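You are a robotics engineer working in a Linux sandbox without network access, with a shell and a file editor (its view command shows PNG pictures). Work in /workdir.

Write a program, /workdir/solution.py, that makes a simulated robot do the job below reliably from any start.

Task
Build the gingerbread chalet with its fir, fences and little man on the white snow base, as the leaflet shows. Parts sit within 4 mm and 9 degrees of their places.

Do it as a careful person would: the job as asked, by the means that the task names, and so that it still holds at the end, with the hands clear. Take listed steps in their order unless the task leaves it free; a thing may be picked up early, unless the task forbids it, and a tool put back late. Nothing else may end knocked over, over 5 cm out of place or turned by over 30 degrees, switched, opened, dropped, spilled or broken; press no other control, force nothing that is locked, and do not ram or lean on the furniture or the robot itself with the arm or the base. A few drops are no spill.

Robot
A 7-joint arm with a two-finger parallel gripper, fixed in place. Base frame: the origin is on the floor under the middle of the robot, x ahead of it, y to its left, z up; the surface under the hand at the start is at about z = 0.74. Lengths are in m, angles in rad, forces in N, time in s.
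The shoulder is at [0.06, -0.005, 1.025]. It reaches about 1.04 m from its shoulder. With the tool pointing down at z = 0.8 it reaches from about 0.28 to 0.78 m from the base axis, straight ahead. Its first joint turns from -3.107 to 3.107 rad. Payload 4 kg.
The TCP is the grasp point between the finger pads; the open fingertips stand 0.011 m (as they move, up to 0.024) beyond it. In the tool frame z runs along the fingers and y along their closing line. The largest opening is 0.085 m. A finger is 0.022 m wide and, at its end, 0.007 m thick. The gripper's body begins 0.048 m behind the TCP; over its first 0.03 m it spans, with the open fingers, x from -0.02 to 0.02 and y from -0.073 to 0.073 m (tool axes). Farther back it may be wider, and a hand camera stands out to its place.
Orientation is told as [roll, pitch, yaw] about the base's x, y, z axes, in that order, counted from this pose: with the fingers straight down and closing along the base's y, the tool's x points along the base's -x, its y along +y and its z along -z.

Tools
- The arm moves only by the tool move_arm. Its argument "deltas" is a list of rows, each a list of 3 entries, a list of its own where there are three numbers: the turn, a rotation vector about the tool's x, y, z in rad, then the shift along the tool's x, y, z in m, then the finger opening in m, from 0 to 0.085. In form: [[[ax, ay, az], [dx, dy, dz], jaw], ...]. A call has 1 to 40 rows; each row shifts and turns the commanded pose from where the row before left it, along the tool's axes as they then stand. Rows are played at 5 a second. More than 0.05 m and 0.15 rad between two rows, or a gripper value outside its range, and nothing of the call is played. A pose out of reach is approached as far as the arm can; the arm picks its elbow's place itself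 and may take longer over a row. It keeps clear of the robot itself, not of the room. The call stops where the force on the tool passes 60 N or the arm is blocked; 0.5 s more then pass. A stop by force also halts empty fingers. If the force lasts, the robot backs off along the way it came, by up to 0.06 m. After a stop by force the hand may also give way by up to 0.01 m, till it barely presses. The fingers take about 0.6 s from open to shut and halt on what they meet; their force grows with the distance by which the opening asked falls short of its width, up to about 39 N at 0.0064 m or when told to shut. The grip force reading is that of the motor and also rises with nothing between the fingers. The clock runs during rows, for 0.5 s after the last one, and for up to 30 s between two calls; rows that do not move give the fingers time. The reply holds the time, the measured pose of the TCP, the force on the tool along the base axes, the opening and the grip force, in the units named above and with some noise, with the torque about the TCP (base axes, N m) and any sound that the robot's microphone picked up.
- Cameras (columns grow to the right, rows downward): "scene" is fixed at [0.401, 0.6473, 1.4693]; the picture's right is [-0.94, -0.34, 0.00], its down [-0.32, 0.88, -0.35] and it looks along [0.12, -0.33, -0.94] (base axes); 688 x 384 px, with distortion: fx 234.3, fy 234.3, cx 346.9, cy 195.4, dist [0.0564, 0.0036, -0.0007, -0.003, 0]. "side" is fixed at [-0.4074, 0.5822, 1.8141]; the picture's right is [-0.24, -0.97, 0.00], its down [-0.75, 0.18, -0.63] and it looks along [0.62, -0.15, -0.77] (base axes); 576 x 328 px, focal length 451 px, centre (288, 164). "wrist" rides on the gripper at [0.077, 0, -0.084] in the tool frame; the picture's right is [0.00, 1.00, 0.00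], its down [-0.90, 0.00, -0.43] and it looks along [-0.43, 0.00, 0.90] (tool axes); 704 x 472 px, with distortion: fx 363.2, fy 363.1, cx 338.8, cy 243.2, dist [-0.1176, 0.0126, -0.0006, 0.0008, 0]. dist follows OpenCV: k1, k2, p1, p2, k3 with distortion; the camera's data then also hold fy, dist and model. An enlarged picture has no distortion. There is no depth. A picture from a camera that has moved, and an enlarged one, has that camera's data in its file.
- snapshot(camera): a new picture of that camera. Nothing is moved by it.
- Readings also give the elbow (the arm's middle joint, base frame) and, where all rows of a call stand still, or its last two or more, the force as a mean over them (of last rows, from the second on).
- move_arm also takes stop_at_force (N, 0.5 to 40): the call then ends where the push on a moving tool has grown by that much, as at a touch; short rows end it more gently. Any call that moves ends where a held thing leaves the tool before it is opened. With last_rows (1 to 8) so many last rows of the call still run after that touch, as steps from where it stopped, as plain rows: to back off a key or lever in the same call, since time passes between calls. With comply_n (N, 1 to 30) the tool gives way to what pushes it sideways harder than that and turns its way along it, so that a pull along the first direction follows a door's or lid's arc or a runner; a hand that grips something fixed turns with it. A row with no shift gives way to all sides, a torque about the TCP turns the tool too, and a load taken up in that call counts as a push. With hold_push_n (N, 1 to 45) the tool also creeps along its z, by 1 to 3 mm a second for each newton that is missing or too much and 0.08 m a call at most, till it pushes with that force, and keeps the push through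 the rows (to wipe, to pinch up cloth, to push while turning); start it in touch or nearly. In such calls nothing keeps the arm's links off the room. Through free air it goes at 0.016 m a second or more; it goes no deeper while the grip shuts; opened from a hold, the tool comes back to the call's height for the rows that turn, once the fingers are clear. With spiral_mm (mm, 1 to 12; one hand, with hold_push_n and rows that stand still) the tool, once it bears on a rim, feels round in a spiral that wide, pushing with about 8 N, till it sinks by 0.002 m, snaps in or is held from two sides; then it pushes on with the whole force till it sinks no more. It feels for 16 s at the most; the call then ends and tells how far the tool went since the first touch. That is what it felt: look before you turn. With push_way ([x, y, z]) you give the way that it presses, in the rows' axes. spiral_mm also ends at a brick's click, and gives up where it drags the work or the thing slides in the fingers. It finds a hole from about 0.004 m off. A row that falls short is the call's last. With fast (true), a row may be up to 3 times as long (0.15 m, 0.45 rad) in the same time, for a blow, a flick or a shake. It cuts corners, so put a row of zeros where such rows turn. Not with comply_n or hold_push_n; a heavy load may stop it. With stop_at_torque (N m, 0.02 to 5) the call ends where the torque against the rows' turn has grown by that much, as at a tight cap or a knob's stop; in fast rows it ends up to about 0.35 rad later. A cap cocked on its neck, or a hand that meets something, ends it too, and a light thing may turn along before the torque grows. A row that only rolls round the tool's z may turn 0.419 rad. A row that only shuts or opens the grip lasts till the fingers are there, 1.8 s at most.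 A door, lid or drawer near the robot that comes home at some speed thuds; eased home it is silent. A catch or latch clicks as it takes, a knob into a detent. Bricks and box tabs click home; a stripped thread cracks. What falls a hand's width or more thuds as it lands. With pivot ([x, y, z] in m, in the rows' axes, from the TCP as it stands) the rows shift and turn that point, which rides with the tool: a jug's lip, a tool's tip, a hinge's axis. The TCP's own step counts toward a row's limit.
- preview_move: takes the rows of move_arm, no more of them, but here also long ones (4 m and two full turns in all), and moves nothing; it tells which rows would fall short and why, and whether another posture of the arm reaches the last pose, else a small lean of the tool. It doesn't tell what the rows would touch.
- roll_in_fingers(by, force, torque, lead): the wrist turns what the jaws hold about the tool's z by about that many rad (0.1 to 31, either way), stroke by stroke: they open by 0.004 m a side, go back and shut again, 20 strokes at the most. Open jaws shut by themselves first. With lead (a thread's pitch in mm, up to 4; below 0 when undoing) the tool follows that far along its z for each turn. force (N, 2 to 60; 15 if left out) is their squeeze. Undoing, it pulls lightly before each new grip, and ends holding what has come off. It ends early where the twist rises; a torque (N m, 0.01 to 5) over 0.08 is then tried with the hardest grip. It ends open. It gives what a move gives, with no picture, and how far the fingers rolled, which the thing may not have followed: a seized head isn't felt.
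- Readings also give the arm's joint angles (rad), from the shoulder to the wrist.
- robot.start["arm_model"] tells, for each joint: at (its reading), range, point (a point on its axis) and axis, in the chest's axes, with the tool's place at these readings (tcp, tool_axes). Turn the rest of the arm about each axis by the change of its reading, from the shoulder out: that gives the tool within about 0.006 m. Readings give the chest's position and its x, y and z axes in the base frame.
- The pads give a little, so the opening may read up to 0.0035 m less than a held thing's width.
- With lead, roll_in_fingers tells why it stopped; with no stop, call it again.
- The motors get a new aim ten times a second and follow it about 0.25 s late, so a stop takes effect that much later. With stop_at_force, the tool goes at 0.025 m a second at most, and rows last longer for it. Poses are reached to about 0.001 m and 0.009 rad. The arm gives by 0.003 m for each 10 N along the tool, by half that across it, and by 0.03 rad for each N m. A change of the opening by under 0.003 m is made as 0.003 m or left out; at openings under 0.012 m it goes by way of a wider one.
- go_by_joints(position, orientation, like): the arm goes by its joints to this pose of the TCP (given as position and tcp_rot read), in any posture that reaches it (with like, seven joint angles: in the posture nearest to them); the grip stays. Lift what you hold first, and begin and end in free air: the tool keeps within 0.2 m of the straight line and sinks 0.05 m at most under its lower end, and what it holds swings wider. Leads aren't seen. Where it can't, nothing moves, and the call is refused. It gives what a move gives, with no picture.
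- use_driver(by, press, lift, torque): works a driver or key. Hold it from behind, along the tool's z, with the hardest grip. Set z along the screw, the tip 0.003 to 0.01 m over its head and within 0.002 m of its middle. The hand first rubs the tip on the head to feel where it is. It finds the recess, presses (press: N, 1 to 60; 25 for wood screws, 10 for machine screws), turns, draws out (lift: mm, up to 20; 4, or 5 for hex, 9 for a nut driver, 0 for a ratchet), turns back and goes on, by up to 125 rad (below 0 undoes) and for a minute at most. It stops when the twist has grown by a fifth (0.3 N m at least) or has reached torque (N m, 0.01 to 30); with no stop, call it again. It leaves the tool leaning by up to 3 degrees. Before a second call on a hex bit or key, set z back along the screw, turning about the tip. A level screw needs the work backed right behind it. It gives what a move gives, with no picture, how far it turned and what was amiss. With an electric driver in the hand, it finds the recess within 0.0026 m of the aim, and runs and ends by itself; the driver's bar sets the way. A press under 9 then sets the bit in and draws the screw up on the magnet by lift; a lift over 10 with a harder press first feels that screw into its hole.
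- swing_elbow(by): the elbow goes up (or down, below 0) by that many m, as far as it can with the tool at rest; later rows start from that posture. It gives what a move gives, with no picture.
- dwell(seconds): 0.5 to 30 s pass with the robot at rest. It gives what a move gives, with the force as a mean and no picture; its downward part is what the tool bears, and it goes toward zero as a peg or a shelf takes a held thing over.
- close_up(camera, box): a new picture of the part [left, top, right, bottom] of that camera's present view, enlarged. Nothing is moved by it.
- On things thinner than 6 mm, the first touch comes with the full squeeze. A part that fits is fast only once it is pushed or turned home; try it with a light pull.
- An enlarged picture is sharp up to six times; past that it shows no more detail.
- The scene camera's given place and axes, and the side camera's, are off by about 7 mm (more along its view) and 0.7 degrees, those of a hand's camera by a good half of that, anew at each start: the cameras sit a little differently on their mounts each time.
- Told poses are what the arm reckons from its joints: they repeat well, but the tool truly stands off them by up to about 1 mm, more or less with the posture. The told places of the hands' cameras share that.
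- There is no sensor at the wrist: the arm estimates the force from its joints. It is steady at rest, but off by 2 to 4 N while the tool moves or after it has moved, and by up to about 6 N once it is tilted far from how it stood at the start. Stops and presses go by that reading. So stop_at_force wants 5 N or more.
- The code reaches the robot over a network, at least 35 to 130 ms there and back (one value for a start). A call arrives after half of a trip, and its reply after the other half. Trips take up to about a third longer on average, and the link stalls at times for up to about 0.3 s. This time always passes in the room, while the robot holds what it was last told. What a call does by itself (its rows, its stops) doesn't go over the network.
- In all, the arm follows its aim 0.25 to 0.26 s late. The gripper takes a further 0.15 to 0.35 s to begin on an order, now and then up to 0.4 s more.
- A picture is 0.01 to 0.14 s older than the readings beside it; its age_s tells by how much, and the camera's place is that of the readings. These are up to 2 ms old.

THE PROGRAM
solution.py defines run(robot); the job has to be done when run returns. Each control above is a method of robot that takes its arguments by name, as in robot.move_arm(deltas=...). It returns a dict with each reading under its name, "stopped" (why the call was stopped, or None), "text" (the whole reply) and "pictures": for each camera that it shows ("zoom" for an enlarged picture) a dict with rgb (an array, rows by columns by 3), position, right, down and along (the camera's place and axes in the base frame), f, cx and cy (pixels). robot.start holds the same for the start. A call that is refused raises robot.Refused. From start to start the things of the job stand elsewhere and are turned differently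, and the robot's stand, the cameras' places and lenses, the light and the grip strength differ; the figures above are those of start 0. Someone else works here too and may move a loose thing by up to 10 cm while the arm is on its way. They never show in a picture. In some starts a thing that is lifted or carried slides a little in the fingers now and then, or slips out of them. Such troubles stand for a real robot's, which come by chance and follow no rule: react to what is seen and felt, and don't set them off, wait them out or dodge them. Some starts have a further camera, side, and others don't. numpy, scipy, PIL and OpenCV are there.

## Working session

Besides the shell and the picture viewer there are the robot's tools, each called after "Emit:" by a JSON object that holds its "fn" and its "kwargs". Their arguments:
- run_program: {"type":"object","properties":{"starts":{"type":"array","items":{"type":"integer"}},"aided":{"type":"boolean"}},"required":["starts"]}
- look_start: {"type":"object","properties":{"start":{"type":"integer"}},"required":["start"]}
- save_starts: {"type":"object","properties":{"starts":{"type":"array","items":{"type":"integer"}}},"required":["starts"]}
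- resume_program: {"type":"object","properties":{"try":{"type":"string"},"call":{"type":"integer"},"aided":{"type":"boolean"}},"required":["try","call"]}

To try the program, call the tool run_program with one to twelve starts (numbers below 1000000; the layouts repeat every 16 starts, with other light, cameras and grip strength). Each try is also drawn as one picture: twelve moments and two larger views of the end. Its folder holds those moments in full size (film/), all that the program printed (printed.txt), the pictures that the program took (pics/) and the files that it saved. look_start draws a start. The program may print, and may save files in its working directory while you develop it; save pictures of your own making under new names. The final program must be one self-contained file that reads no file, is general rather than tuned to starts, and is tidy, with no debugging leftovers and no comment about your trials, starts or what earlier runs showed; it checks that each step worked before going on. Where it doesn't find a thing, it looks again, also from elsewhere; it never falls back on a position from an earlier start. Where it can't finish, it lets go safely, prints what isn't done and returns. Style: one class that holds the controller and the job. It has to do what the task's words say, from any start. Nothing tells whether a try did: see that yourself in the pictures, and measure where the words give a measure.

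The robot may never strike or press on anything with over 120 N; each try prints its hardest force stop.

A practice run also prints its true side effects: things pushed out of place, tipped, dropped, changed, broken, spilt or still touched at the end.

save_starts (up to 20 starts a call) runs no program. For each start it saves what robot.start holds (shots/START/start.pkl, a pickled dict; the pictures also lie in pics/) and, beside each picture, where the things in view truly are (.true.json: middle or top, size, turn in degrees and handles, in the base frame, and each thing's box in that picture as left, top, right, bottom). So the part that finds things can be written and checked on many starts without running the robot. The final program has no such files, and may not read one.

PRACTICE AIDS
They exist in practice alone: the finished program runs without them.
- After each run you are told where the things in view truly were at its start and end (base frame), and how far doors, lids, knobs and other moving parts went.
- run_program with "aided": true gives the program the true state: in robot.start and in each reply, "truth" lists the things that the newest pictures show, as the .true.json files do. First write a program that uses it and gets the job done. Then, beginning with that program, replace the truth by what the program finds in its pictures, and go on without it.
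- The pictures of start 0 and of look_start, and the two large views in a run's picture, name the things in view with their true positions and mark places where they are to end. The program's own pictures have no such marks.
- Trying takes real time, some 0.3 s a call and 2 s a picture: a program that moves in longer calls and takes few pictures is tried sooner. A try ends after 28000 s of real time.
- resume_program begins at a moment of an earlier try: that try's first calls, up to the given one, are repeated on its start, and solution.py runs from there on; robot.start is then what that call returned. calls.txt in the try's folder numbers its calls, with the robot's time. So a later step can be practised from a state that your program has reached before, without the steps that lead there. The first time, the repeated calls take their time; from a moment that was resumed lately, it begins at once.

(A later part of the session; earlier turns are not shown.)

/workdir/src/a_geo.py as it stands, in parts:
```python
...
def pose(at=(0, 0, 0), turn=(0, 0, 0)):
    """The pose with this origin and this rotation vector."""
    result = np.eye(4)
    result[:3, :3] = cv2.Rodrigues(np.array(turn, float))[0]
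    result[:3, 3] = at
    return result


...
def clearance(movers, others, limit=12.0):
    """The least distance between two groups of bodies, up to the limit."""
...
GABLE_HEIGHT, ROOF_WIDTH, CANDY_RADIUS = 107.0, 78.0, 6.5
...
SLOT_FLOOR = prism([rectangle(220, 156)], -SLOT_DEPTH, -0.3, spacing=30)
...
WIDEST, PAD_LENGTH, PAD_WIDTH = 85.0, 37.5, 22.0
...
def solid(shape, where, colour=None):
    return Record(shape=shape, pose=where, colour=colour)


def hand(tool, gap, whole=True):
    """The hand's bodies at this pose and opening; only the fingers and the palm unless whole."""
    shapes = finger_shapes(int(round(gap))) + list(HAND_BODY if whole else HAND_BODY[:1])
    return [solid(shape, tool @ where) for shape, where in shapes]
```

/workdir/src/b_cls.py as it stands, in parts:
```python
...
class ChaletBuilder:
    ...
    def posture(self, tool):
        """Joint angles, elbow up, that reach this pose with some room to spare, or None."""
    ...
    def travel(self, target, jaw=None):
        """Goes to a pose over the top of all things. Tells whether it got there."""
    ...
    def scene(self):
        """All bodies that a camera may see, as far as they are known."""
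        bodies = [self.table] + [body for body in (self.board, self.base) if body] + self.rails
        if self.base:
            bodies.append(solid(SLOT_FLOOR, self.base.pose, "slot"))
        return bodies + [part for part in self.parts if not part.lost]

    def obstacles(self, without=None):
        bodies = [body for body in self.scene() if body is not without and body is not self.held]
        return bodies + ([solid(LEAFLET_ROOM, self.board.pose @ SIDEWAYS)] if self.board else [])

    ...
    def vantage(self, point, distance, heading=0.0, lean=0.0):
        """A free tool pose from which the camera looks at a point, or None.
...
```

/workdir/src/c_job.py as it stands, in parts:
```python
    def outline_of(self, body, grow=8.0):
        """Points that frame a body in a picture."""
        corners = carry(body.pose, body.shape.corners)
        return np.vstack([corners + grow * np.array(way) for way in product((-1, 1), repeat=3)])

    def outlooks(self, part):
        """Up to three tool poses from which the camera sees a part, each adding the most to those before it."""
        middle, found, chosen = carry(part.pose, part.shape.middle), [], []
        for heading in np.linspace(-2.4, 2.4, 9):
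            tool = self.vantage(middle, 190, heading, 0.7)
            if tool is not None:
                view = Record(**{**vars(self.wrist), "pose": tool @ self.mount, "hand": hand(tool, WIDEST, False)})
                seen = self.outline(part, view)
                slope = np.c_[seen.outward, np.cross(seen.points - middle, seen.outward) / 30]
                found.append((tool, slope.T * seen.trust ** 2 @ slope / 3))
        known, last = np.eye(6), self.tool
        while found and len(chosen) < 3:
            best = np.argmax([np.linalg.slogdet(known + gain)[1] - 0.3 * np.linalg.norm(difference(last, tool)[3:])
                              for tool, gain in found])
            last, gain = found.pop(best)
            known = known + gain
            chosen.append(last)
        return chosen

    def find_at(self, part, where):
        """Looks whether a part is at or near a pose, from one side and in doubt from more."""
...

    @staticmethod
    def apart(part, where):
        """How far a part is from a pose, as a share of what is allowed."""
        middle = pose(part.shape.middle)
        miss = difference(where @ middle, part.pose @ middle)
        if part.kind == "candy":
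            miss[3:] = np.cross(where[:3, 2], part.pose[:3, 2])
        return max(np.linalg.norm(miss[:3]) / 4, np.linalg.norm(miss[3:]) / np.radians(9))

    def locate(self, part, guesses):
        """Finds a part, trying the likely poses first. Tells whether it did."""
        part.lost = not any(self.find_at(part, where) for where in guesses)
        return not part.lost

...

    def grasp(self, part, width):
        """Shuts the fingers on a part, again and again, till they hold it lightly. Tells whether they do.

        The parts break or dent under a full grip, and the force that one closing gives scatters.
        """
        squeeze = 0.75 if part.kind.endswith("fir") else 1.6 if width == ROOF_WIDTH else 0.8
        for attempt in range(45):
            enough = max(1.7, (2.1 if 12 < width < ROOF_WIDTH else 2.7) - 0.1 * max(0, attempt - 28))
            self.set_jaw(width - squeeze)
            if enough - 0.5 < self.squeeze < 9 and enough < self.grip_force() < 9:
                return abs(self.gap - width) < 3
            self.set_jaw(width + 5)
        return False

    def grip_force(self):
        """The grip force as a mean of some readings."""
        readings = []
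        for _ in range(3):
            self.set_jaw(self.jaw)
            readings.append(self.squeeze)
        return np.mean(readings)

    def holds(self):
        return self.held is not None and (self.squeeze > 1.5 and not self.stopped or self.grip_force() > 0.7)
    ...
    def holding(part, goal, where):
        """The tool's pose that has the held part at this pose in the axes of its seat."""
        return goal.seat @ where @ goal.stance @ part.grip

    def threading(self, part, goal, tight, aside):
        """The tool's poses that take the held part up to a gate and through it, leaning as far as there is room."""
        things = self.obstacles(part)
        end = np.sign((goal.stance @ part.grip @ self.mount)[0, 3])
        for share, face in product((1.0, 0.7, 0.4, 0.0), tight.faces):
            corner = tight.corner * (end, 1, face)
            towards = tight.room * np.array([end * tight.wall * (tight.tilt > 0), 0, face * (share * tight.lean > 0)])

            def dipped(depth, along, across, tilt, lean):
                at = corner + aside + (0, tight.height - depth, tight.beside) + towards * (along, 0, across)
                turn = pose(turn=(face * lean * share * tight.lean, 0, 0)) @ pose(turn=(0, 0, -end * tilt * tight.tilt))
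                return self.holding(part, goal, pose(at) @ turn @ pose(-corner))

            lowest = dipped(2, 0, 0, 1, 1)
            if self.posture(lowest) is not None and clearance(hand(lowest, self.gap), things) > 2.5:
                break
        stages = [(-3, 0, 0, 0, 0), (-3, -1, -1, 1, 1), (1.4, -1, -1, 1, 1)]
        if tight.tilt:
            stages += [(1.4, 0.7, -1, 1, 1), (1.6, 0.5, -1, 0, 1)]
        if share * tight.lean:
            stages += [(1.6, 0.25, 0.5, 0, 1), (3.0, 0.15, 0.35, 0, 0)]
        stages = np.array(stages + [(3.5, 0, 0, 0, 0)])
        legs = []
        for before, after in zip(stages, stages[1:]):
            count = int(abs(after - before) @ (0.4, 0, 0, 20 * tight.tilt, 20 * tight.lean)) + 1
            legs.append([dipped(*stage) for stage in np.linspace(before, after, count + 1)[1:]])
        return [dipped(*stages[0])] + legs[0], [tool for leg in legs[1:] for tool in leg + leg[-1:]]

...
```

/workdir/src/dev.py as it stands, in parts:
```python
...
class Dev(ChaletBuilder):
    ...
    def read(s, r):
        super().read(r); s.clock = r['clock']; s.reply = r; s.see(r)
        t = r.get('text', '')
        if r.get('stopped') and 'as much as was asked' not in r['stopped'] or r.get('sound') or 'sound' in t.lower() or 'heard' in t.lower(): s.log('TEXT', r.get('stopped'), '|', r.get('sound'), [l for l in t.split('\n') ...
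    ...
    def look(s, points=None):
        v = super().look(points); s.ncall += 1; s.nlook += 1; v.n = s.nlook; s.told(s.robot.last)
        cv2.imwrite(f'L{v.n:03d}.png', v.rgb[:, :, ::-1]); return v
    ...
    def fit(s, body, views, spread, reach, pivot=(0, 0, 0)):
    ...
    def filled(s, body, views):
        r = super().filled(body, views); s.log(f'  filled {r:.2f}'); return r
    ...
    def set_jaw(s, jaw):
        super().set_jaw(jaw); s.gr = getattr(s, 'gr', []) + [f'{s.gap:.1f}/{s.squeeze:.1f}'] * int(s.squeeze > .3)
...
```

```bash
cd /workdir; cat src/dev.py; cat mk.py; ls; ls -d */ ; cat t18.py; cat off.py
```

```text
import pickle, time, traceback
STOP_AFTER = None; START = 0
def f1(v, n=1): return '[' + ' '.join(f'{x:.{n}f}' for x in np.ravel(v)) + ']'
def d6(a, b):
    d = difference(a, b); return f1(d[:3], 2) + f1(d[3:] * 1000, 0)
def overlay(c, body, view):
    im = np.ascontiguousarray(view.rgb[:, :, ::-1]); e = c.edges(body, view, 1.2)
    if e:
        ok = (e.strength[:, abs(np.arange(-60, 61) * e.pitch[0, 0]) < max(.3, e.blur[0, 0])].max(1) > .25)
        for (u, v), g in zip(project(view, e.points), ok):
            cv2.circle(im, (int(u * 16), int(v * 16)), 24, (0, 255, 0) if g else (255, 0, 255), -1, cv2.LINE_AA, 4)
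    return im
class Resumed:
    def __init__(s, robot):
        first = pickle.load(open(f'/workdir/shots/{START}/start.pkl', 'rb'))
        s.robot = robot; s.start = {**first, **robot.start, 'pictures': first['pictures']}
        s.wrist = robot.snapshot(camera='wrist'); s.start['pictures'] = {**first['pictures'], **s.wrist['pictures']}
    def __getattr__(s, n): return getattr(s.robot, n)
NAMES = dict(gable='gable', wall='wall', door='door', roof='roof', candy='candy', lower_fir='split top', upper_fir='split foot', fence='fence', man='man')
class Spy:
    def __init__(s, robot): s.robot = robot
    def close_up(s, **k): s.last = s.robot.close_up(**k); return s.last
    def __getattr__(s, n): return getattr(s.robot, n)
class Dev(ChaletBuilder):
    def __init__(s, robot):
        s.f = open('log.txt', 'w'); s.nfit = s.nlook = 0; s.clock = 0; s.truth = {}; s.ncall = -1; s.t0 = time.time()
        if 'arm_model' not in robot.start or 'wrist' not in robot.start.get('pictures', {}):
            robot = Resumed(robot)
        s.told(robot.start) if robot.start.get('truth') and not setattr(s, 'held', None) else None
        super().__init__(Spy(robot))
    def log(s, *a): print(f'{s.clock:5.0f}', *a, file=s.f, flush=True)
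    def read(s, r):
        super().read(r); s.clock = r['clock']; s.reply = r; s.see(r)
        t = r.get('text', '')
        if r.get('stopped') and 'as much as was asked' not in r['stopped'] or r.get('sound') or 'sound' in t.lower() or 'heard' in t.lower(): s.log('TEXT', r.get('stopped'), '|', r.get('sound'), [l for l in t.split('\n') if 'sound' in l.lower() or 'heard' in l.lower()])
    def see(s, r): s.ncall += 1
    def told(s, r):
        things = r.get('truth') or []
        if isinstance(things, dict): things = things.get('things', [])
        for t in things:
            at = 1000 * np.array(t.get('centre') or t.get('middle')); seen = s.truth.setdefault(t['name'], [])
            if s.held and NAMES[s.held.kind] in t['name']:
                mid = carry(s.tool @ inverse(s.held.grip), s.held.shape.middle)
                if np.linalg.norm(at - mid) < 25:
                    s.log('   TRUE held off', f1((at - mid) @ (s.tool @ inverse(s.held.grip))[:3, :3]), 'in tool', f1(carry(inverse(s.tool), at)), t['yaw'], t['tilt']); continue
            if not any(np.linalg.norm(at - p) < 2.5 for p in seen):
                if s.nlook > 0: s.log('   TRUE new', t['name'], f1(at, 0), t.get('yaw'), t.get('tilt'))
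                seen.append(at)
    def view_of(s, picture, where=None):
        v = ChaletBuilder.view_of(picture, where); v.rgb = np.asarray(picture['rgb']); return v
    def look(s, points=None):
        v = super().look(points); s.ncall += 1; s.nlook += 1; v.n = s.nlook; s.told(s.robot.last)
        cv2.imwrite(f'L{v.n:03d}.png', v.rgb[:, :, ::-1]); return v
    def follow(s, path, jaw=None, step=35.0, rest=0, **o):
        ok = super().follow(path, jaw, step, rest, **o)
        if not ok or VERBOSE:
            s.log(f' mv c{s.ncall}', ok, f1(s.tool[:3, 3]), 'err', (f1(s.tool[:3, 3] - path[-1][:3, 3]) + f1(1000 * difference(path[-1], s.tool)[3:], 0)) if path else '', 'F', f1(s.force), f'gap {s.gap:.1f}', s.reply.get('finger_force'), o)
        return ok
    def state(s):
        return dict(board=s.board and s.board.pose, base=s.base and s.base.pose, parts=[(p.pose, p.place, p.lost, p.grip) for p in s.parts], rails=[r.pose for r in s.rails], mount=s.mount, **({'trim': s.held.trim.copy()} if s.held else {}), balance=s.balance, held=([k for k, p in enumerate(s.parts) if p is s.held] + [None])[0])
    def restore(s, path):
        st = pickle.load(open(path, 'rb'))['state']; s.mount = st['mount']; s.balance = st.get('balance', s.balance)
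        s.board = solid(BOARD, st['board'], 'board'); s.base = solid(BASE, st['base'], 'snow'); s.lay_out()
        for p, (a, b, c, d) in zip(s.parts, st['parts']): p.pose, p.place, p.lost, p.grip = a, b, c, d
    def fit(s, body, views, spread, reach, pivot=(0, 0, 0)):
        name = 'base' if body is s.base else 'board' if body is s.board else body.kind
        who = name if name in ('base', 'board') else [k for k, p in enumerate(s.parts) if p is body][0]
        s.nfit += 1; before = body.pose
        pickle.dump(dict(state=s.state(), who=who, spread=spread, reach=reach, pivot=pivot, views=[dict(n=v.n, pose=v.pose, focal=v.focal, centre=v.centre, tool=v.tool, gap=s.gap) for v in views]), open(f'F{s.nfit:03d}.pk', 'wb'))
        r = super().fit(body, views, spread, reach, pivot)
        n = sum(len(e.points) for e in (s.edges(body, v, 1.2) for v in views) if e)
        s.log(f'fit{s.nfit} L{[v.n for v in views]} {name}{"*" if body is s.held else ""} {r:.2f}/{n}', d6(before, body.pose))
        if views: cv2.imwrite(f'F{s.nfit:03d}.jpg', overlay(s, body, views[0]))
        return r
    def filled(s, body, views):
        r = super().filled(body, views); s.log(f'  filled {r:.2f}'); return r
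    def calibrate(s):
        m = s.mount; super().calibrate(); s.log('mount', d6(m, s.mount), 'base', f1(s.base.pose[:3, 3]), 'balance', f1(s.balance, 2))
    def settle(s, target, within):
        n = s.ncall; r = super().settle(target, within); s.log(' settle', s.ncall - n, f1(s.tool[:3, 3] - target[:3, 3]), f1(1000 * difference(target, s.tool)[3:], 0), 'F', f1(s.force)); return r
    def grasp(s, part, width):
        s.gr = []; r = super().grasp(part, width); s.log(' grasp', r, *s.gr); return r
    def set_jaw(s, jaw):
        super().set_jaw(jaw); s.gr = getattr(s, 'gr', []) + [f'{s.gap:.1f}/{s.squeeze:.1f}'] * int(s.squeeze > .3)
    def thread(s, part, goal, tight):
        s.log(f' THREAD c{s.ncall}', tight.height); r = super().thread(part, goal, tight); s.log(' THREAD ->', r); return r
    def watch(s, part, points=None):
        r = super().watch(part, points); s.log(f' watch', d6(np.eye(4), r[1]), 'F', f1(s.force), f'{s.gap:.1f}/{s.squeeze:.1f}'); return r
    def went_in(s, part, goal, path):
        r = super().went_in(part, goal, path)
        now = inverse(goal.seat) @ s.tool @ inverse(part.grip) @ inverse(goal.stance)
        s.log(' went_in', r, d6(np.eye(4), now)); return r
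    def find_at(s, part, where):
        r = super().find_at(part, where); s.log(f'FIND c{s.ncall}', part.kind, r, f'{s.apart(part, where):.2f}', d6(where, part.pose)); return r
    def pick(s, part, plan, sure):
        g = plan.grip; s.log(f'PICK c{s.ncall}', part.kind, f1(g[:3, 3], 0), f1(g[:3, 2], 2), f1(g[:3, 0], 2), f'cost {plan.cost:.2f}', plan.goal.place is not None, f'real {time.time() - s.t0:.0f}')
        r = super().pick(part, plan, sure); s.log('PICK ->', r); return r
    def put(s, part, goal):
        s.log(f'PUT c{s.ncall}', part.kind, goal.place is not None); r = super().put(part, goal); s.log('PUT ->', r)
        if STOP_AFTER == part.kind: raise KeyboardInterrupt
        return r
    def bring(s, part, place):
        r = super().bring(part, place); s.log(f'BRING c{s.ncall}', part.kind, r); return r
VERBOSE = False
def run(robot):
    c = Dev(robot)
    try: c.build()
    except KeyboardInterrupt: pass
    except Exception: c.log(traceback.format_exc()); print(traceback.format_exc()[-600:])
    c.log('END', f'real {time.time() - c.t0:.0f}')
import sys
main=''.join(open('src/'+f).read() for f in ('a_geo.py','b_cls.py','c_job.py'))
open('main.py','w').write(main)
extra=''.join(open('src/'+f+'.py').read() for f in sys.argv[1:])
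open('solution.py','w').write(main+extra)
a.txt
cal14.npy
cal14b.npy
cal_multi.pk
calib0.py
calib1.py
calib2.py
calib3.py
fing1.py
layouts.py
lib0.py
m1.py
m2.py
main.py
meas.py
mk.py
mont.py
off.py
pics
rect1.py
runs
scan.py
shots
show.py
solution.py
src
src_bak3
src_bak5
start0
t1.py
t10.py
t11.py
t12.py
t13.py
t14.py
t15.py
t16.py
t17.py
t18.py
t2.py
t3.py
t4.py
t5.py
t6.py
t7.py
t8.py
t9.py
tcol.py
tplan.py
truth.py
tspot.py
v
pics/
runs/
shots/
src/
src_bak3/
src_bak5/
start0/
v/
# replay of fits of standing parts: as logged, displaced, and absent
from off import *
import re,os
from multiprocessing import Pool
def go(a):
    run,n,old=a; c,b,views,d=load(run,n); p0=b.pose
    r=c.fit(b,views,d['spread'],d['reach'],d['pivot']); f=c.filled(b,views); p1=b.pose
    onbase=np.linalg.norm(b.pose[:2,3]-c.base.pose[:2,3])<150
    b.pose=p0@pose((0,0,-22)); r2=c.fit(b,views,d['spread'],d['reach'],d['pivot']); f2=c.filled(b,views)
    return f"{run[-1]}:{n}{'B' if onbase else ''}x{len(views)} {old}>{r:.2f}/{f:.1f} d{np.linalg.norm(carry(p1,b.shape.middle)-carry(p0,b.shape.middle)):.1f} ({r2:.2f}/{f2:.1f})"
if __name__=='__main__':
  kind=sys.argv[1]; jobs=[]
  for run in sys.argv[2:]:
    lastL=None
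    for line in open(f'runs/{run}/log.txt'):
        m=re.search(r'fit(\d+) L\[([\d, ]+)\] (\w+) (\S+)/',line)
        if not m or m[2]==lastL or m[3]!=kind: continue
        lastL=m[2]; jobs.append((run,int(m[1]),m[4]))
  with Pool(2) as p: print(' | '.join(p.map(go,jobs)))
import pickle,sys,cv2,numpy as np
import main
from main import *
from mont import mont
class R:
    def __init__(s,n=0): s.start=pickle.load(open(f'shots/{n}/start.pkl','rb'))
def load(run,n):
    d=pickle.load(open(f'runs/{run}/F{n:03d}.pk','rb')); st=d['state']
    c=ChaletBuilder(R()); c.mount=st['mount']; c.balance=st.get('balance',c.balance)
    c.base=solid(BASE,st['base'],'snow')
    if st['board'] is not None:
        c.board=solid(BOARD,st['board'],'board'); c.lay_out()
        for p,(a,b,l,g) in zip(c.parts,st['parts']): p.pose,p.place,p.lost,p.grip=a,b,l,g
    views=[]
    for v in d['views']:
        rgb=cv2.imread(f"runs/{run}/L{v['n']:03d}.png")[:,:,::-1]
        w=c.view_of(dict(rgb=rgb,f=v['focal'],cx=v['centre'][0]+.5,cy=v['centre'][1]+.5),v['pose']); w.rgb=rgb; w.tool=v['tool']; w.gap=v['gap']; w.hand=hand(v['tool'],v['gap'],False); views.append(w)
    body=c.base if d['who']=='base' else c.board if d['who']=='board' else c.parts[d['who']]
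    if st.get('held') is not None: c.held=c.parts[st['held']]; c.held.trim=st.get('trim',np.zeros(len(c.held.shape.points)))
    return c,body,views,d
def wire(view,bodies,k=1.5,im=None):
    if im is None: im=cv2.resize(np.ascontiguousarray(view.rgb[:,:,::-1]),None,fx=k,fy=k,interpolation=cv2.INTER_CUBIC)
    for body in bodies:
        s=body.shape
        for loop in s.loops:
            for z,col in ((s.low[2],(255,255,0)),(s.high[2],(0,255,255))):
                p=(project(view,carry(body.pose,np.c_[loop,np.full(len(loop),z)]))+.5)*k-.5
                cv2.polylines(im,[np.int32(p*16)],True,col,1,cv2.LINE_AA,4)
    return im
def f1(v,n=1): return '['+' '.join(f'{x:.{n}f}' for x in np.ravel(v))+']'
def d6(a,b):
    d=difference(a,b); return f1(d[:3],2)+f1(d[3:]*1000,0)
def overlay(c,body,view,k=1.0):
    im=cv2.resize(np.ascontiguousarray(view.rgb[:,:,::-1]),None,fx=k,fy=k,interpolation=cv2.INTER_CUBIC); e=c.edges(body,view,1.2)
    if e:
        ok=(e.strength[:,abs(np.arange(-60,61)*e.pitch[0,0])<max(.3,e.blur[0,0])].max(1)>.25)
        for (u,v),g in zip((project(view,e.points)+.5)*k-.5,ok): cv2.circle(im,(int(u*16),int(v*16)),20,(0,255,0) if g else (255,0,255),-1,cv2.LINE_AA,4)
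    return im
```

```bash
cd /workdir; ls runs | tail -20 | tr '\n' ' '; export OMP_NUM_THREADS=1; python3 t18.py door $(ls runs | grep -E '^02[78]' | tr '\n' ' ')
```

```text
016_start0 017_start0 018_start0 019_start0 020_start0 021_start0 022_start0 023_start0 024_start0 025_start0 026_start1 026_start2 026_start3 027_start3 028_start4 028_start5 028_start6 028_start7 028_start8 028_start9 4:70x1 0.95>0.92/0.8 d2.0 (0.17/0.6) | 4:83Bx1 0.94>0.88/1.0 d1.1 (0.00/1.0) | 5:66x1 0.97>0.95/0.8 d1.8 (0.16/0.6) | 5:79Bx1 0.89>0.83/1.0 d1.4 (0.00/1.0) | 6:71x1 0.95>0.95/0.9 d1.5 (0.16/0.6) | 6:84Bx1 0.65>0.59/0.9 d0.5 (0.00/1.0) | 6:85Bx2 0.49>0.43/0.9 d0.7 (0.00/1.0) | 6:87Bx3 0.49>0.49/0.8 d1.0 (0.00/0.8) | 7:84x1 0.99>0.96/0.9 d1.4 (0.17/0.6) | 7:97Bx1 1.00>0.94/0.9 d0.8 (0.00/1.0) | 8:68x1 0.76>0.71/0.7 d0.5 (0.00/0.0) | 8:80Bx1 0.29>0.45/1.0 d3.3 (0.00/1.0) | 8:81Bx2 0.44>0.46/0.9 d1.1 (0.00/1.0) | 9:74x1 0.97>0.96/0.9 d1.4 (0.14/0.6) | 9:87Bx1 0.94>0.94/1.0 d0.3 (0.00/0.9)
```

```bash
cd /workdir; export OMP_NUM_THREADS=1; cat show.py; python3 show.py 028_start6:87:0 028_start6:87:1 028_start6:87:2 028_start8:81:0 028_start8:81:1 028_start4:83
```

```text
# show.py run:fit[:view] ... refits with present code and draws overlays
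from off import *
ims=[]
for a in sys.argv[1:]:
    run,n,*k=a.split(':'); c,b,views,d=load(run,int(n))
    r=c.fit(b,views,d['spread'],d['reach'],d['pivot'])
    for v in ([views[int(k[0])]] if k else views):
        im=overlay(c,b,v); im=cv2.resize(im,(520,int(520*im.shape[0]/im.shape[1])),interpolation=cv2.INTER_AREA)[:350]
        im=np.pad(im,((0,350-im.shape[0]),(0,0),(0,0))); cv2.putText(im,f'{a} {r:.2f}',(3,14),0,.5,(0,255,255),1); ims.append(im)
while len(ims)%3: ims.append(ims[0]*0)
cv2.imwrite('v/a.jpg',np.vstack([np.hstack(ims[i:i+3]) for i in range(0,len(ims),3)]))
```

View /workdir/v/a.jpg

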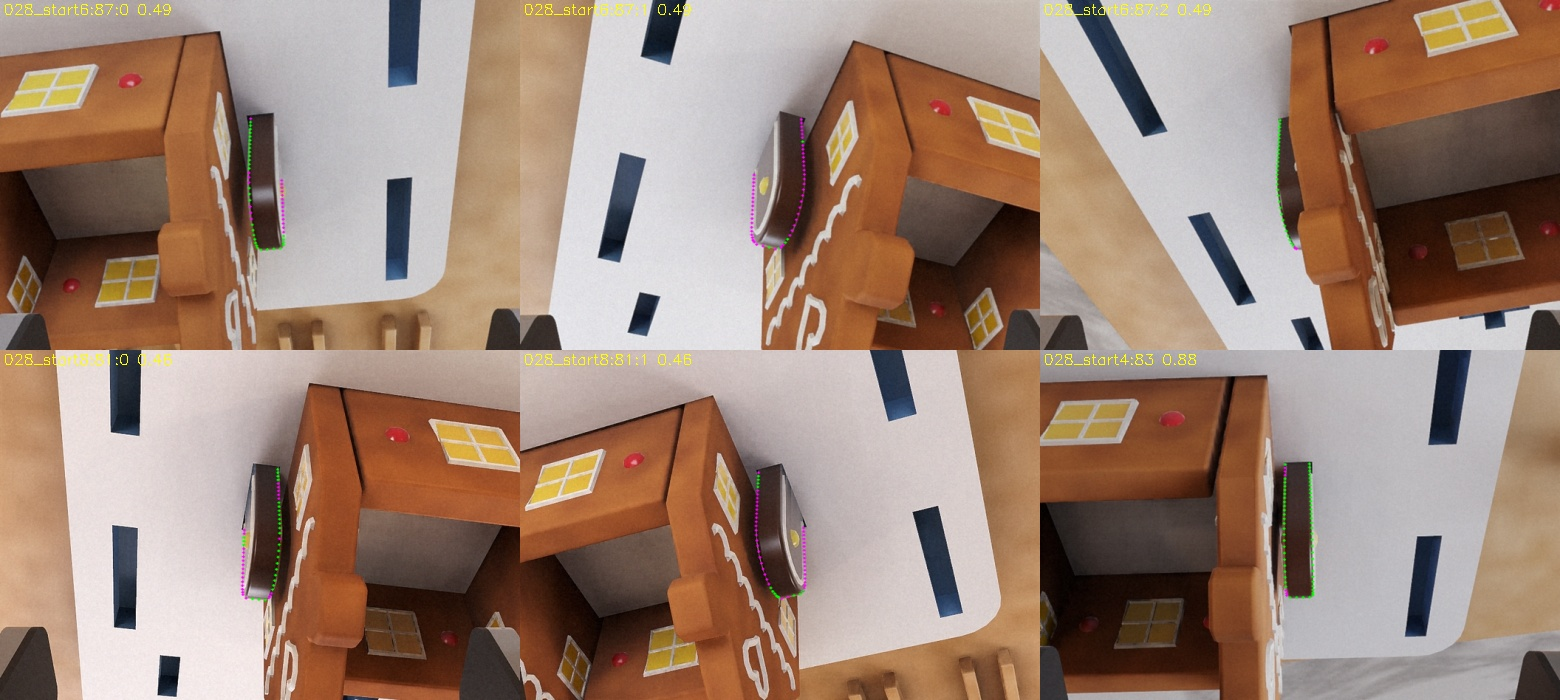

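```bash
cd /workdir; for r in 028_start7 028_start8 028_start9; do echo $r; grep -E "PICK c|grasp" runs/$r/log.txt | awk '/PICK/{k=$4} /grasp/{n=NF-3; printf "%s %s n=%d: ", k, $3, n; if (n>30) {for(i=4;i<=NF && i<60;i++) printf "%s ", $i}; print ""}' | cut -c1-620; done
```

```text
028_start7
gable True n=4: 
gable True n=7: 
wall False n=4: 
wall True n=4: 
wall False n=8: 
wall False n=4: 
wall True n=4: 
door True n=4: 
roof True n=5: 
roof True n=6: 
roof True n=6: 
candy True n=5: 
lower_fir True n=8: 
upper_fir True n=4: 
fence True n=5: 
fence True n=5: 
man True n=4: 
028_start8
gable True n=6: 
gable True n=4: 
wall True n=4: 
wall False n=2: 
wall True n=8: 
door True n=5: 
roof True n=10: 
roof True n=5: 
roof True n=5: 
candy True n=8: 
lower_fir True n=5: 
upper_fir True n=4: 
fence True n=5: 
fence True n=10: 
man True n=11: 
028_start9
gable True n=6: 
gable True n=4: 
wall True n=12: 
wall True n=9: 
door True n=5: 
roof True n=4: 
roof True n=4: 
roof True n=7: 
roof False n=6: 
roof False n=0: 
roof False n=0: 
roof False n=2: 
roof False n=5: 
roof False n=1: 
candy True n=4: 
lower_fir True n=4: 
upper_fir True n=7: 
fence True n=9: 
fence True n=8: 
man True n=4: 
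```

```bash
cd /workdir; grep -hE "grasp False" runs/028_start[789]/log.txt | cut -c1-200; grep -hE "grasp True" runs/028_start[456]/log.txt | cut -c1-140 | head -30; grep -E "PICK|PUT|FIND|settle|grasp" runs/028_start9/log.txt | awk '/roof/{f=1} /candy/{f=0} f' | cut -c1-130 | tail -32
```

```text
  384  grasp False 10.0/1.5 10.0/0.8 10.0/0.9 10.0/0.5
  620  grasp False 10.0/2.4 10.0/1.4 10.0/1.7 10.0/2.1 10.0/1.8 10.0/1.3 10.0/0.5 10.0/0.6
  764  grasp False 10.0/2.2 10.0/1.2 10.0/0.5 10.0/0.4
  397  grasp False 9.9/1.0 9.9/0.6
  780  grasp False 77.7/1.1 77.3/2.0 74.8/23.6 76.4/0.9 76.9/0.8 76.9/0.4
  924  grasp False
 1069  grasp False
 1211  grasp False 76.4/1.5 76.9/1.2
 1356  grasp False 76.9/1.1 76.9/0.7 76.4/0.6 76.9/0.7 76.9/1.0
 1498  grasp False 77.3/0.5
   88  grasp True 9.6/3.1 9.6/3.5 9.6/3.2 9.6/2.7
  157  grasp True 10.0/2.3 10.0/1.8 10.0/2.0 10.0/1.7 10.0/1.1 10.0/1.0 9.6/3.8 9.6/3.4 9.6/3.4 9.6/3.4
  208  grasp True 9.6/2.8 9.6/3.1 9.6/3.7 9.6/3.4
  267  grasp True 9.6/2.9 9.6/3.6 9.6/3.5 9.6/3.7
  336  grasp True 28.1/0.4 28.1/2.0 28.1/2.6 28.1/2.3 28.1/2.2
  408  grasp True 8.1/1.1 8.1/0.5 7.8/3.6 7.8/3.5 7.8/3.5 7.8/3.5
  518  grasp True 8.1/2.6 8.1/2.7 8.1/2.5 8.1/2.9 8.1/1.2 7.8/3.8 7.8/3.7 7.8/3.7 7.8/3.5
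  611  grasp True 77.0/1.5 77.3/1.2 77.3/0.9 77.0/1.8 77.3/1.1 77.0/1.3 77.3/1.7 77.3/1.8 77.3/1.2 77.0/1.6 77.3/0.7 77.0/1.4 77.3/1.4 77.3/
  688  grasp True 12.9/1.1 12.9/2.3 12.9/2.0 12.9/2.3 12.9/2.3
  734  grasp True 8.1/0.5 8.1/4.4 8.1/4.5 8.1/5.3 8.1/4.9
  787  grasp True 8.1/2.8 8.1/3.2 8.1/3.0 8.1/3.0
  916  grasp True 55.9/1.2 55.9/0.6 55.9/1.6 55.9/0.6 55.9/1.5 55.9/0.8 55.9/2.0 55.9/1.9 55.9/2.3 55.9/1.8 55.9/0.6 55.9/2.0 55.9/2.1 55.9/
  983  grasp True 55.9/0.8 55.9/0.5 55.9/1.6 55.9/0.5 55.9/2.0 55.9/2.0 55.9/2.5 55.9/1.9
 1065  grasp True 8.1/1.0 7.8/4.2 7.8/3.6 7.8/3.7 7.8/3.6
   98  grasp True 10.0/1.9 10.0/0.7 10.0/0.8 9.6/3.2 9.6/3.5 9.6/3.3 9.6/3.0
  153  grasp True 10.0/1.5 10.0/0.7 9.6/3.1 9.6/3.3 9.6/3.3 9.6/3.2
  222  grasp True 9.6/2.4 9.6/3.0 9.6/1.8 9.6/2.1 10.0/0.4 9.6/3.7 9.6/3.3 9.6/2.9 9.6/2.9
  270  grasp True 10.0/1.7 10.0/1.4 10.0/0.5 9.6/2.7 9.6/3.6 9.6/3.3 9.6/3.0
  328  grasp True 28.1/0.8 28.1/2.1 28.1/2.1 28.1/2.0 28.1/3.0
  439  grasp True 7.9/2.6 7.9/2.8 7.9/2.6 7.9/2.4 7.9/1.6 7.9/0.9 7.9/2.8 7.9/2.6 7.9/2.2 7.9/2.7 7.9/1.1 7.9/0.4 7.6/2.8 7.6/2.7 7.6/2.1 7.
  506  grasp True 7.9/2.1 7.9/1.3 7.9/1.0 7.6/2.3 7.6/3.3 7.6/2.9 7.6/3.4
  587  grasp True 7.9/1.2 7.9/2.2 7.9/0.9 7.9/0.7 7.6/3.2 7.6/3.0 7.6/3.5 7.6/3.0
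  659  grasp True 77.2/0.6 77.2/0.9 77.2/1.1 76.8/0.8 77.2/1.2 76.8/1.0 76.4/3.7 76.0/2.9 76.0/3.4 76.0/3.4
  712  grasp True 12.7/1.4 12.7/2.2 12.7/2.6 12.7/2.2 12.7/1.8
  753  grasp True 7.9/0.9 7.9/4.1 7.9/4.0 7.9/3.9 7.9/3.6
  811  grasp True 7.9/0.9 7.9/3.0 7.9/3.4 7.9/3.0 7.9/2.8
  979  grasp True 55.9/1.1 55.9/0.5 55.9/1.6 55.9/0.4 55.9/1.7 55.9/1.5 55.9/1.5 55.9/1.6 55.9/1.5 55.9/1.6 55.9/0.4 55.9/1.7 55.9/1.2 55.9/
 1135  grasp True 55.9/1.0 55.9/0.4 55.9/1.8 55.9/2.0 55.9/1.3 55.9/1.7 55.9/1.8 55.9/2.1 55.9/1.8 55.9/1.8 55.9/0.5 55.9/2.0 55.9/1.7 55.9/
 1210  grasp True 7.9/0.7 7.9/2.3 7.9/3.1 7.9/3.5 7.9/3.2
  102  grasp True 10.0/1.0 10.0/0.4 9.6/3.6 9.6/3.1 9.6/3.6 9.6/3.7
  638 PUT -> True
  655 FIND c412 roof True 0.33 [0.56 1.12 -0.36][-4 -2 1]
  655 PICK c412 roof [-7 39 12] [0.64 0.00 -0.77] [0.77 -0.00 0.64] cost 1.49 True real 744
  678  settle 0 [0.3 0.1 -0.2] [4 -3 4] F [-1.6 1.4 0.7]
  780  grasp False 77.7/1.1 77.3/2.0 74.8/23.6 76.4/0.9 76.9/0.8 76.9/0.4
  782 PICK -> False
  798 FIND c518 roof True 0.30 [0.91 0.39 -1.37][10 -6 9]
  798 PICK c518 roof [-7 39 12] [0.64 0.00 -0.77] [0.77 -0.00 0.64] cost 1.48 True real 854
  822  settle 0 [0.2 -0.2 -0.7] [-0 1 3] F [-0.9 1.1 1.0]
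  924  grasp False
  926 PICK -> False
  944 FIND c624 roof True 0.15 [-0.34 -0.46 0.03][-1 -0 0]
  944 PICK c624 roof [-7 39 12] [0.64 0.00 -0.77] [0.77 -0.00 0.64] cost 1.48 True real 957
  968  settle 0 [0.6 0.2 -0.6] [-2 4 -0] F [-1.4 0.9 0.6]
 1069  grasp False
 1071 PICK -> False
 1087 FIND c730 roof True 0.19 [0.33 -0.26 0.94][-8 -1 1]
 1087 PICK c730 roof [-7 39 12] [0.64 0.00 -0.77] [0.77 -0.00 0.64] cost 1.48 True real 1064
 1111  settle 0 [0.2 -0.5 0.2] [-1 1 -2] F [-0.6 0.8 1.8]
 1211  grasp False 76.4/1.5 76.9/1.2
 1214 PICK -> False
 1230 FIND c836 roof True 0.07 [0.10 -0.23 0.26][-3 0 1]
 1230 PICK c836 roof [-7 39 12] [0.64 0.00 -0.77] [0.77 -0.00 0.64] cost 1.48 True real 1183
 1254  settle 0 [0.6 -0.1 0.2] [-1 4 -1] F [-1.0 1.2 1.6]
 1356  grasp False 76.9/1.1 76.9/0.7 76.4/0.6 76.9/0.7 76.9/1.0
 1358 PICK -> False
 1374 FIND c942 roof True 0.07 [-0.03 0.03 -0.27][0 -1 -0]
 1374 PICK c942 roof [-7 39 12] [0.64 0.00 -0.77] [0.77 -0.00 0.64] cost 1.48 True real 1300
 1398  settle 0 [0.1 0.5 -0.6] [-4 -1 0] F [-0.2 1.8 0.8]
 1498  grasp False 77.3/0.5
 1501 PICK -> False
 1518 FIND c1048 roof True 0.06 [-0.10 -0.17 0.25][-2 1 -1]
```

```bash
cd /workdir; cp -r src src_bak6; python3 - <<'E'
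import re
p='src/c_job.py'; s=open(p).read()

# outlooks
s=s.replace('''        for heading in np.linspace(-2.4, 2.4, 9):
            tool = self.vantage(middle, 190, heading, 0.7)
''','''        for heading, lean in [(heading, 0.7) for heading in np.linspace(-2.4, 2.4, 9)] + [(-2.7, 0.35), (2.7, 0.35)]:
            tool = self.vantage(middle, 190, heading, lean)
''')

old=s[s.index('    def find_at'):s.index('    @staticmethod\n    def apart')]
new='''    def find_at(self, part, where, sure=False):
        """Looks whether a part is at or near a pose, from one side and in doubt from more.

        Less of its outline has to show where it is sure to have been put there.
        """
        part.pose, views = where, []
        bodies = [body for body in self.scene() if body is not part and body.shape is not SLOT_FLOOR]
        for tool in self.outlooks(part):
            if not self.travel(tool, WIDEST):
                continue
            views.append(self.look(self.outline_of(solid(part.shape, where), 15)))
            tried = []
            for shift, turn in ((1.5, 0.025), (6, 0.15))[:len(views)]:
                part.pose, spread = where, np.r_[[shift] * 3, turn, turn, turn * (part.kind != "candy")]
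                support = self.fit(part, views, spread, 3.5 * shift, part.shape.middle)
                sunk = -min(clearance([part], [body], 0.1) for body in bodies)
                doubt = 0.02 * shift + max(0.0, 0.55 - self.filled(part, views)) + 0.1 * max(0.0, sunk - 2.5)
                tried.append((support - doubt, part.pose))
            support, part.pose = max(tried, key=lambda each: each[0])
            near = self.apart(part, where) < 0.5
            if support > 0.7 - (0.14 if sure and near else 0.08) * len(views) and (near or len(views) > 1):
                return True
            if support < 0.1 * len(views):
                break
        part.pose = where
        return False

'''
s=s.replace(old,new)
s=s.replace('''    def locate(self, part, guesses):
        """Finds a part, trying the likely poses first. Tells whether it did."""
        part.lost = not any(self.find_at(part, where) for where in guesses)
''','''    def locate(self, part, guesses):
        """Finds a part, trying the likely poses first. Tells whether it did."""
        part.lost = not any(self.find_at(part, where, sure=k == 0) for k, where in enumerate(guesses))
''')

old=s[s.index('    def grasp'):s.index('    def grip_force')]
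new='''    def grasp(self, part, width):
        """Shuts the fingers on a part, again and again, till they hold it lightly. Tells whether they do.

        The force that one closing gives scatters. A firm grip is the last resort for gingerbread, which it dents;
        it would break the other parts.
        """
        soft, across = part.colour == "ginger", width == ROOF_WIDTH
        for attempt in range(45):
            squeeze = 0.75 if part.colour == "green" else 1.6 if across else 0.8
            squeeze += soft * max(0, attempt - 12) * (0.02 if across else 0.005)
            enough = max(1.7, (2.1 if 12 < width < ROOF_WIDTH else 2.7) - 0.1 * max(0, attempt - 28))
            self.set_jaw(width - squeeze)
            if self.squeeze > 9 and soft:
                break
            if enough - 0.5 < self.squeeze < 9 and enough < self.grip_force() < 9:
                return abs(self.gap - width) < 3
            self.set_jaw(width + 5)
        if not soft:
            return False
        self.set_jaw(min(self.jaw - 3, width - (4.6 if across else 2)))
        return self.grip_force() > 2 and abs(self.gap - width) < 6

'''
s=s.replace(old,new)

old=s[s.index('    def threading'):s.index('        stages = [(-3, 0')]
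new='''    def threading(self, part, goal, tight, aside):
        """The tool's poses that take the held part up to a gate and through it, leaning as far as there is room."""
        things = self.obstacles(part)
        upright = self.holding(part, goal, pose((0, tight.height - 2, 0)))
        room = min(2.5, clearance(hand(upright, self.gap), things) - 0.3)
        seen = np.sign((goal.stance @ part.grip @ self.mount)[0, 3])
        for tip, share, face in product((seen, -seen, seen / 2, -seen / 2, 0), (1.0, 0.7, 0.4, 0.0), tight.faces):
            corner = tight.corner * (np.sign(tip), 1, face)
            towards = tight.room * np.sign([tip * tight.wall * tight.tilt, 0, face * share * tight.lean])

            def dipped(depth, along, across, tilt, lean):
                at = corner + aside + (0, tight.height - depth, tight.beside) + towards * (along, 0, across)
                turn = pose(turn=(face * lean * share * tight.lean, 0, 0)) @ pose(turn=(0, 0, -tip * tilt * tight.tilt))
                return self.holding(part, goal, pose(at) @ turn @ pose(-corner))

            highest, lowest = dipped(-3, -1, -1, 1, 1), dipped(2, 0, 0, 1, 1)
            if all(self.posture(end) is not None for end in (highest, lowest)):
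                if clearance(hand(lowest, self.gap), things) > room:
                    break
'''
s=s.replace(old,new)
s=s.replace("        if tight.tilt:\n            stages +=","        if tip * tight.tilt:\n            stages +=")
open(p,'w').write(s)
p='src/dev.py'; s=open(p).read()
s=s.replace("def find_at(s, part, where):\n        r = super().find_at(part, where)","def find_at(s, part, where, sure=False):\n        r = super().find_at(part, where, sure)")
open(p,'w').write(s)
E
python3 mk.py dev; python3 -c "import main"; cat tplan.py | head -30
```

```text
from main import *
import pickle,sys,time
from layouts import layout
def setup(s):
    st=pickle.load(open(f'shots/{s}/start.pkl','rb')); c=ChaletBuilder(Record(start=st)); b,a=layout(s)
    c.board=solid(BOARD,pose((b[0],b[1],752),(0,0,b[2])),'board'); c.base=solid(BASE,pose((a[0],a[1],778),(0,0,a[2])),'snow'); c.lay_out(); return c
def desc(kind,p):
    g=p.grip; c=np.argmax(abs(g[:3,1]))
    if c==1: return f"rW{np.degrees(np.arctan2(g[0,2],-g[2,2])):.0f}{'u' if g[2,0]>0 else 'l'}{p.cost:.1f}"
    return f"{kind[:2]}{'E' if c==0 else ''}{'LCR'[int(np.sign(round(g[0,3]/60)))+1] if kind=='roof' else ''}{np.degrees(np.arccos(-g[1,2]))*(1 if g[1,0]<=1e-6 else -1):.0f}"
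if __name__=='__main__':
  for s in map(int,sys.argv[1:]):
    c=setup(s); out=[]; t=time.time()
    for kind,_,_,places in STEPS:
        parts=[p for p in c.parts if p.kind==kind]
        for part,place in zip(parts,c.best_order(parts,places)):
            o=''
            for _ in range(3):
                p=c.plan(part,place)
                if not p: o+=kind.upper()+'!!'; break
                o+=desc(kind,p); part.pose=p.goal.seat@p.goal.stance
                if p.goal.place is not None: break
                o+=str(np.round(carry(inverse(c.board.pose),part.pose[:3,3])).astype(int))+'>'
            out.append(o); part.pose=c.base.pose@place; part.place=place
    print(s,' '.join(out),round(time.time()-t))
```

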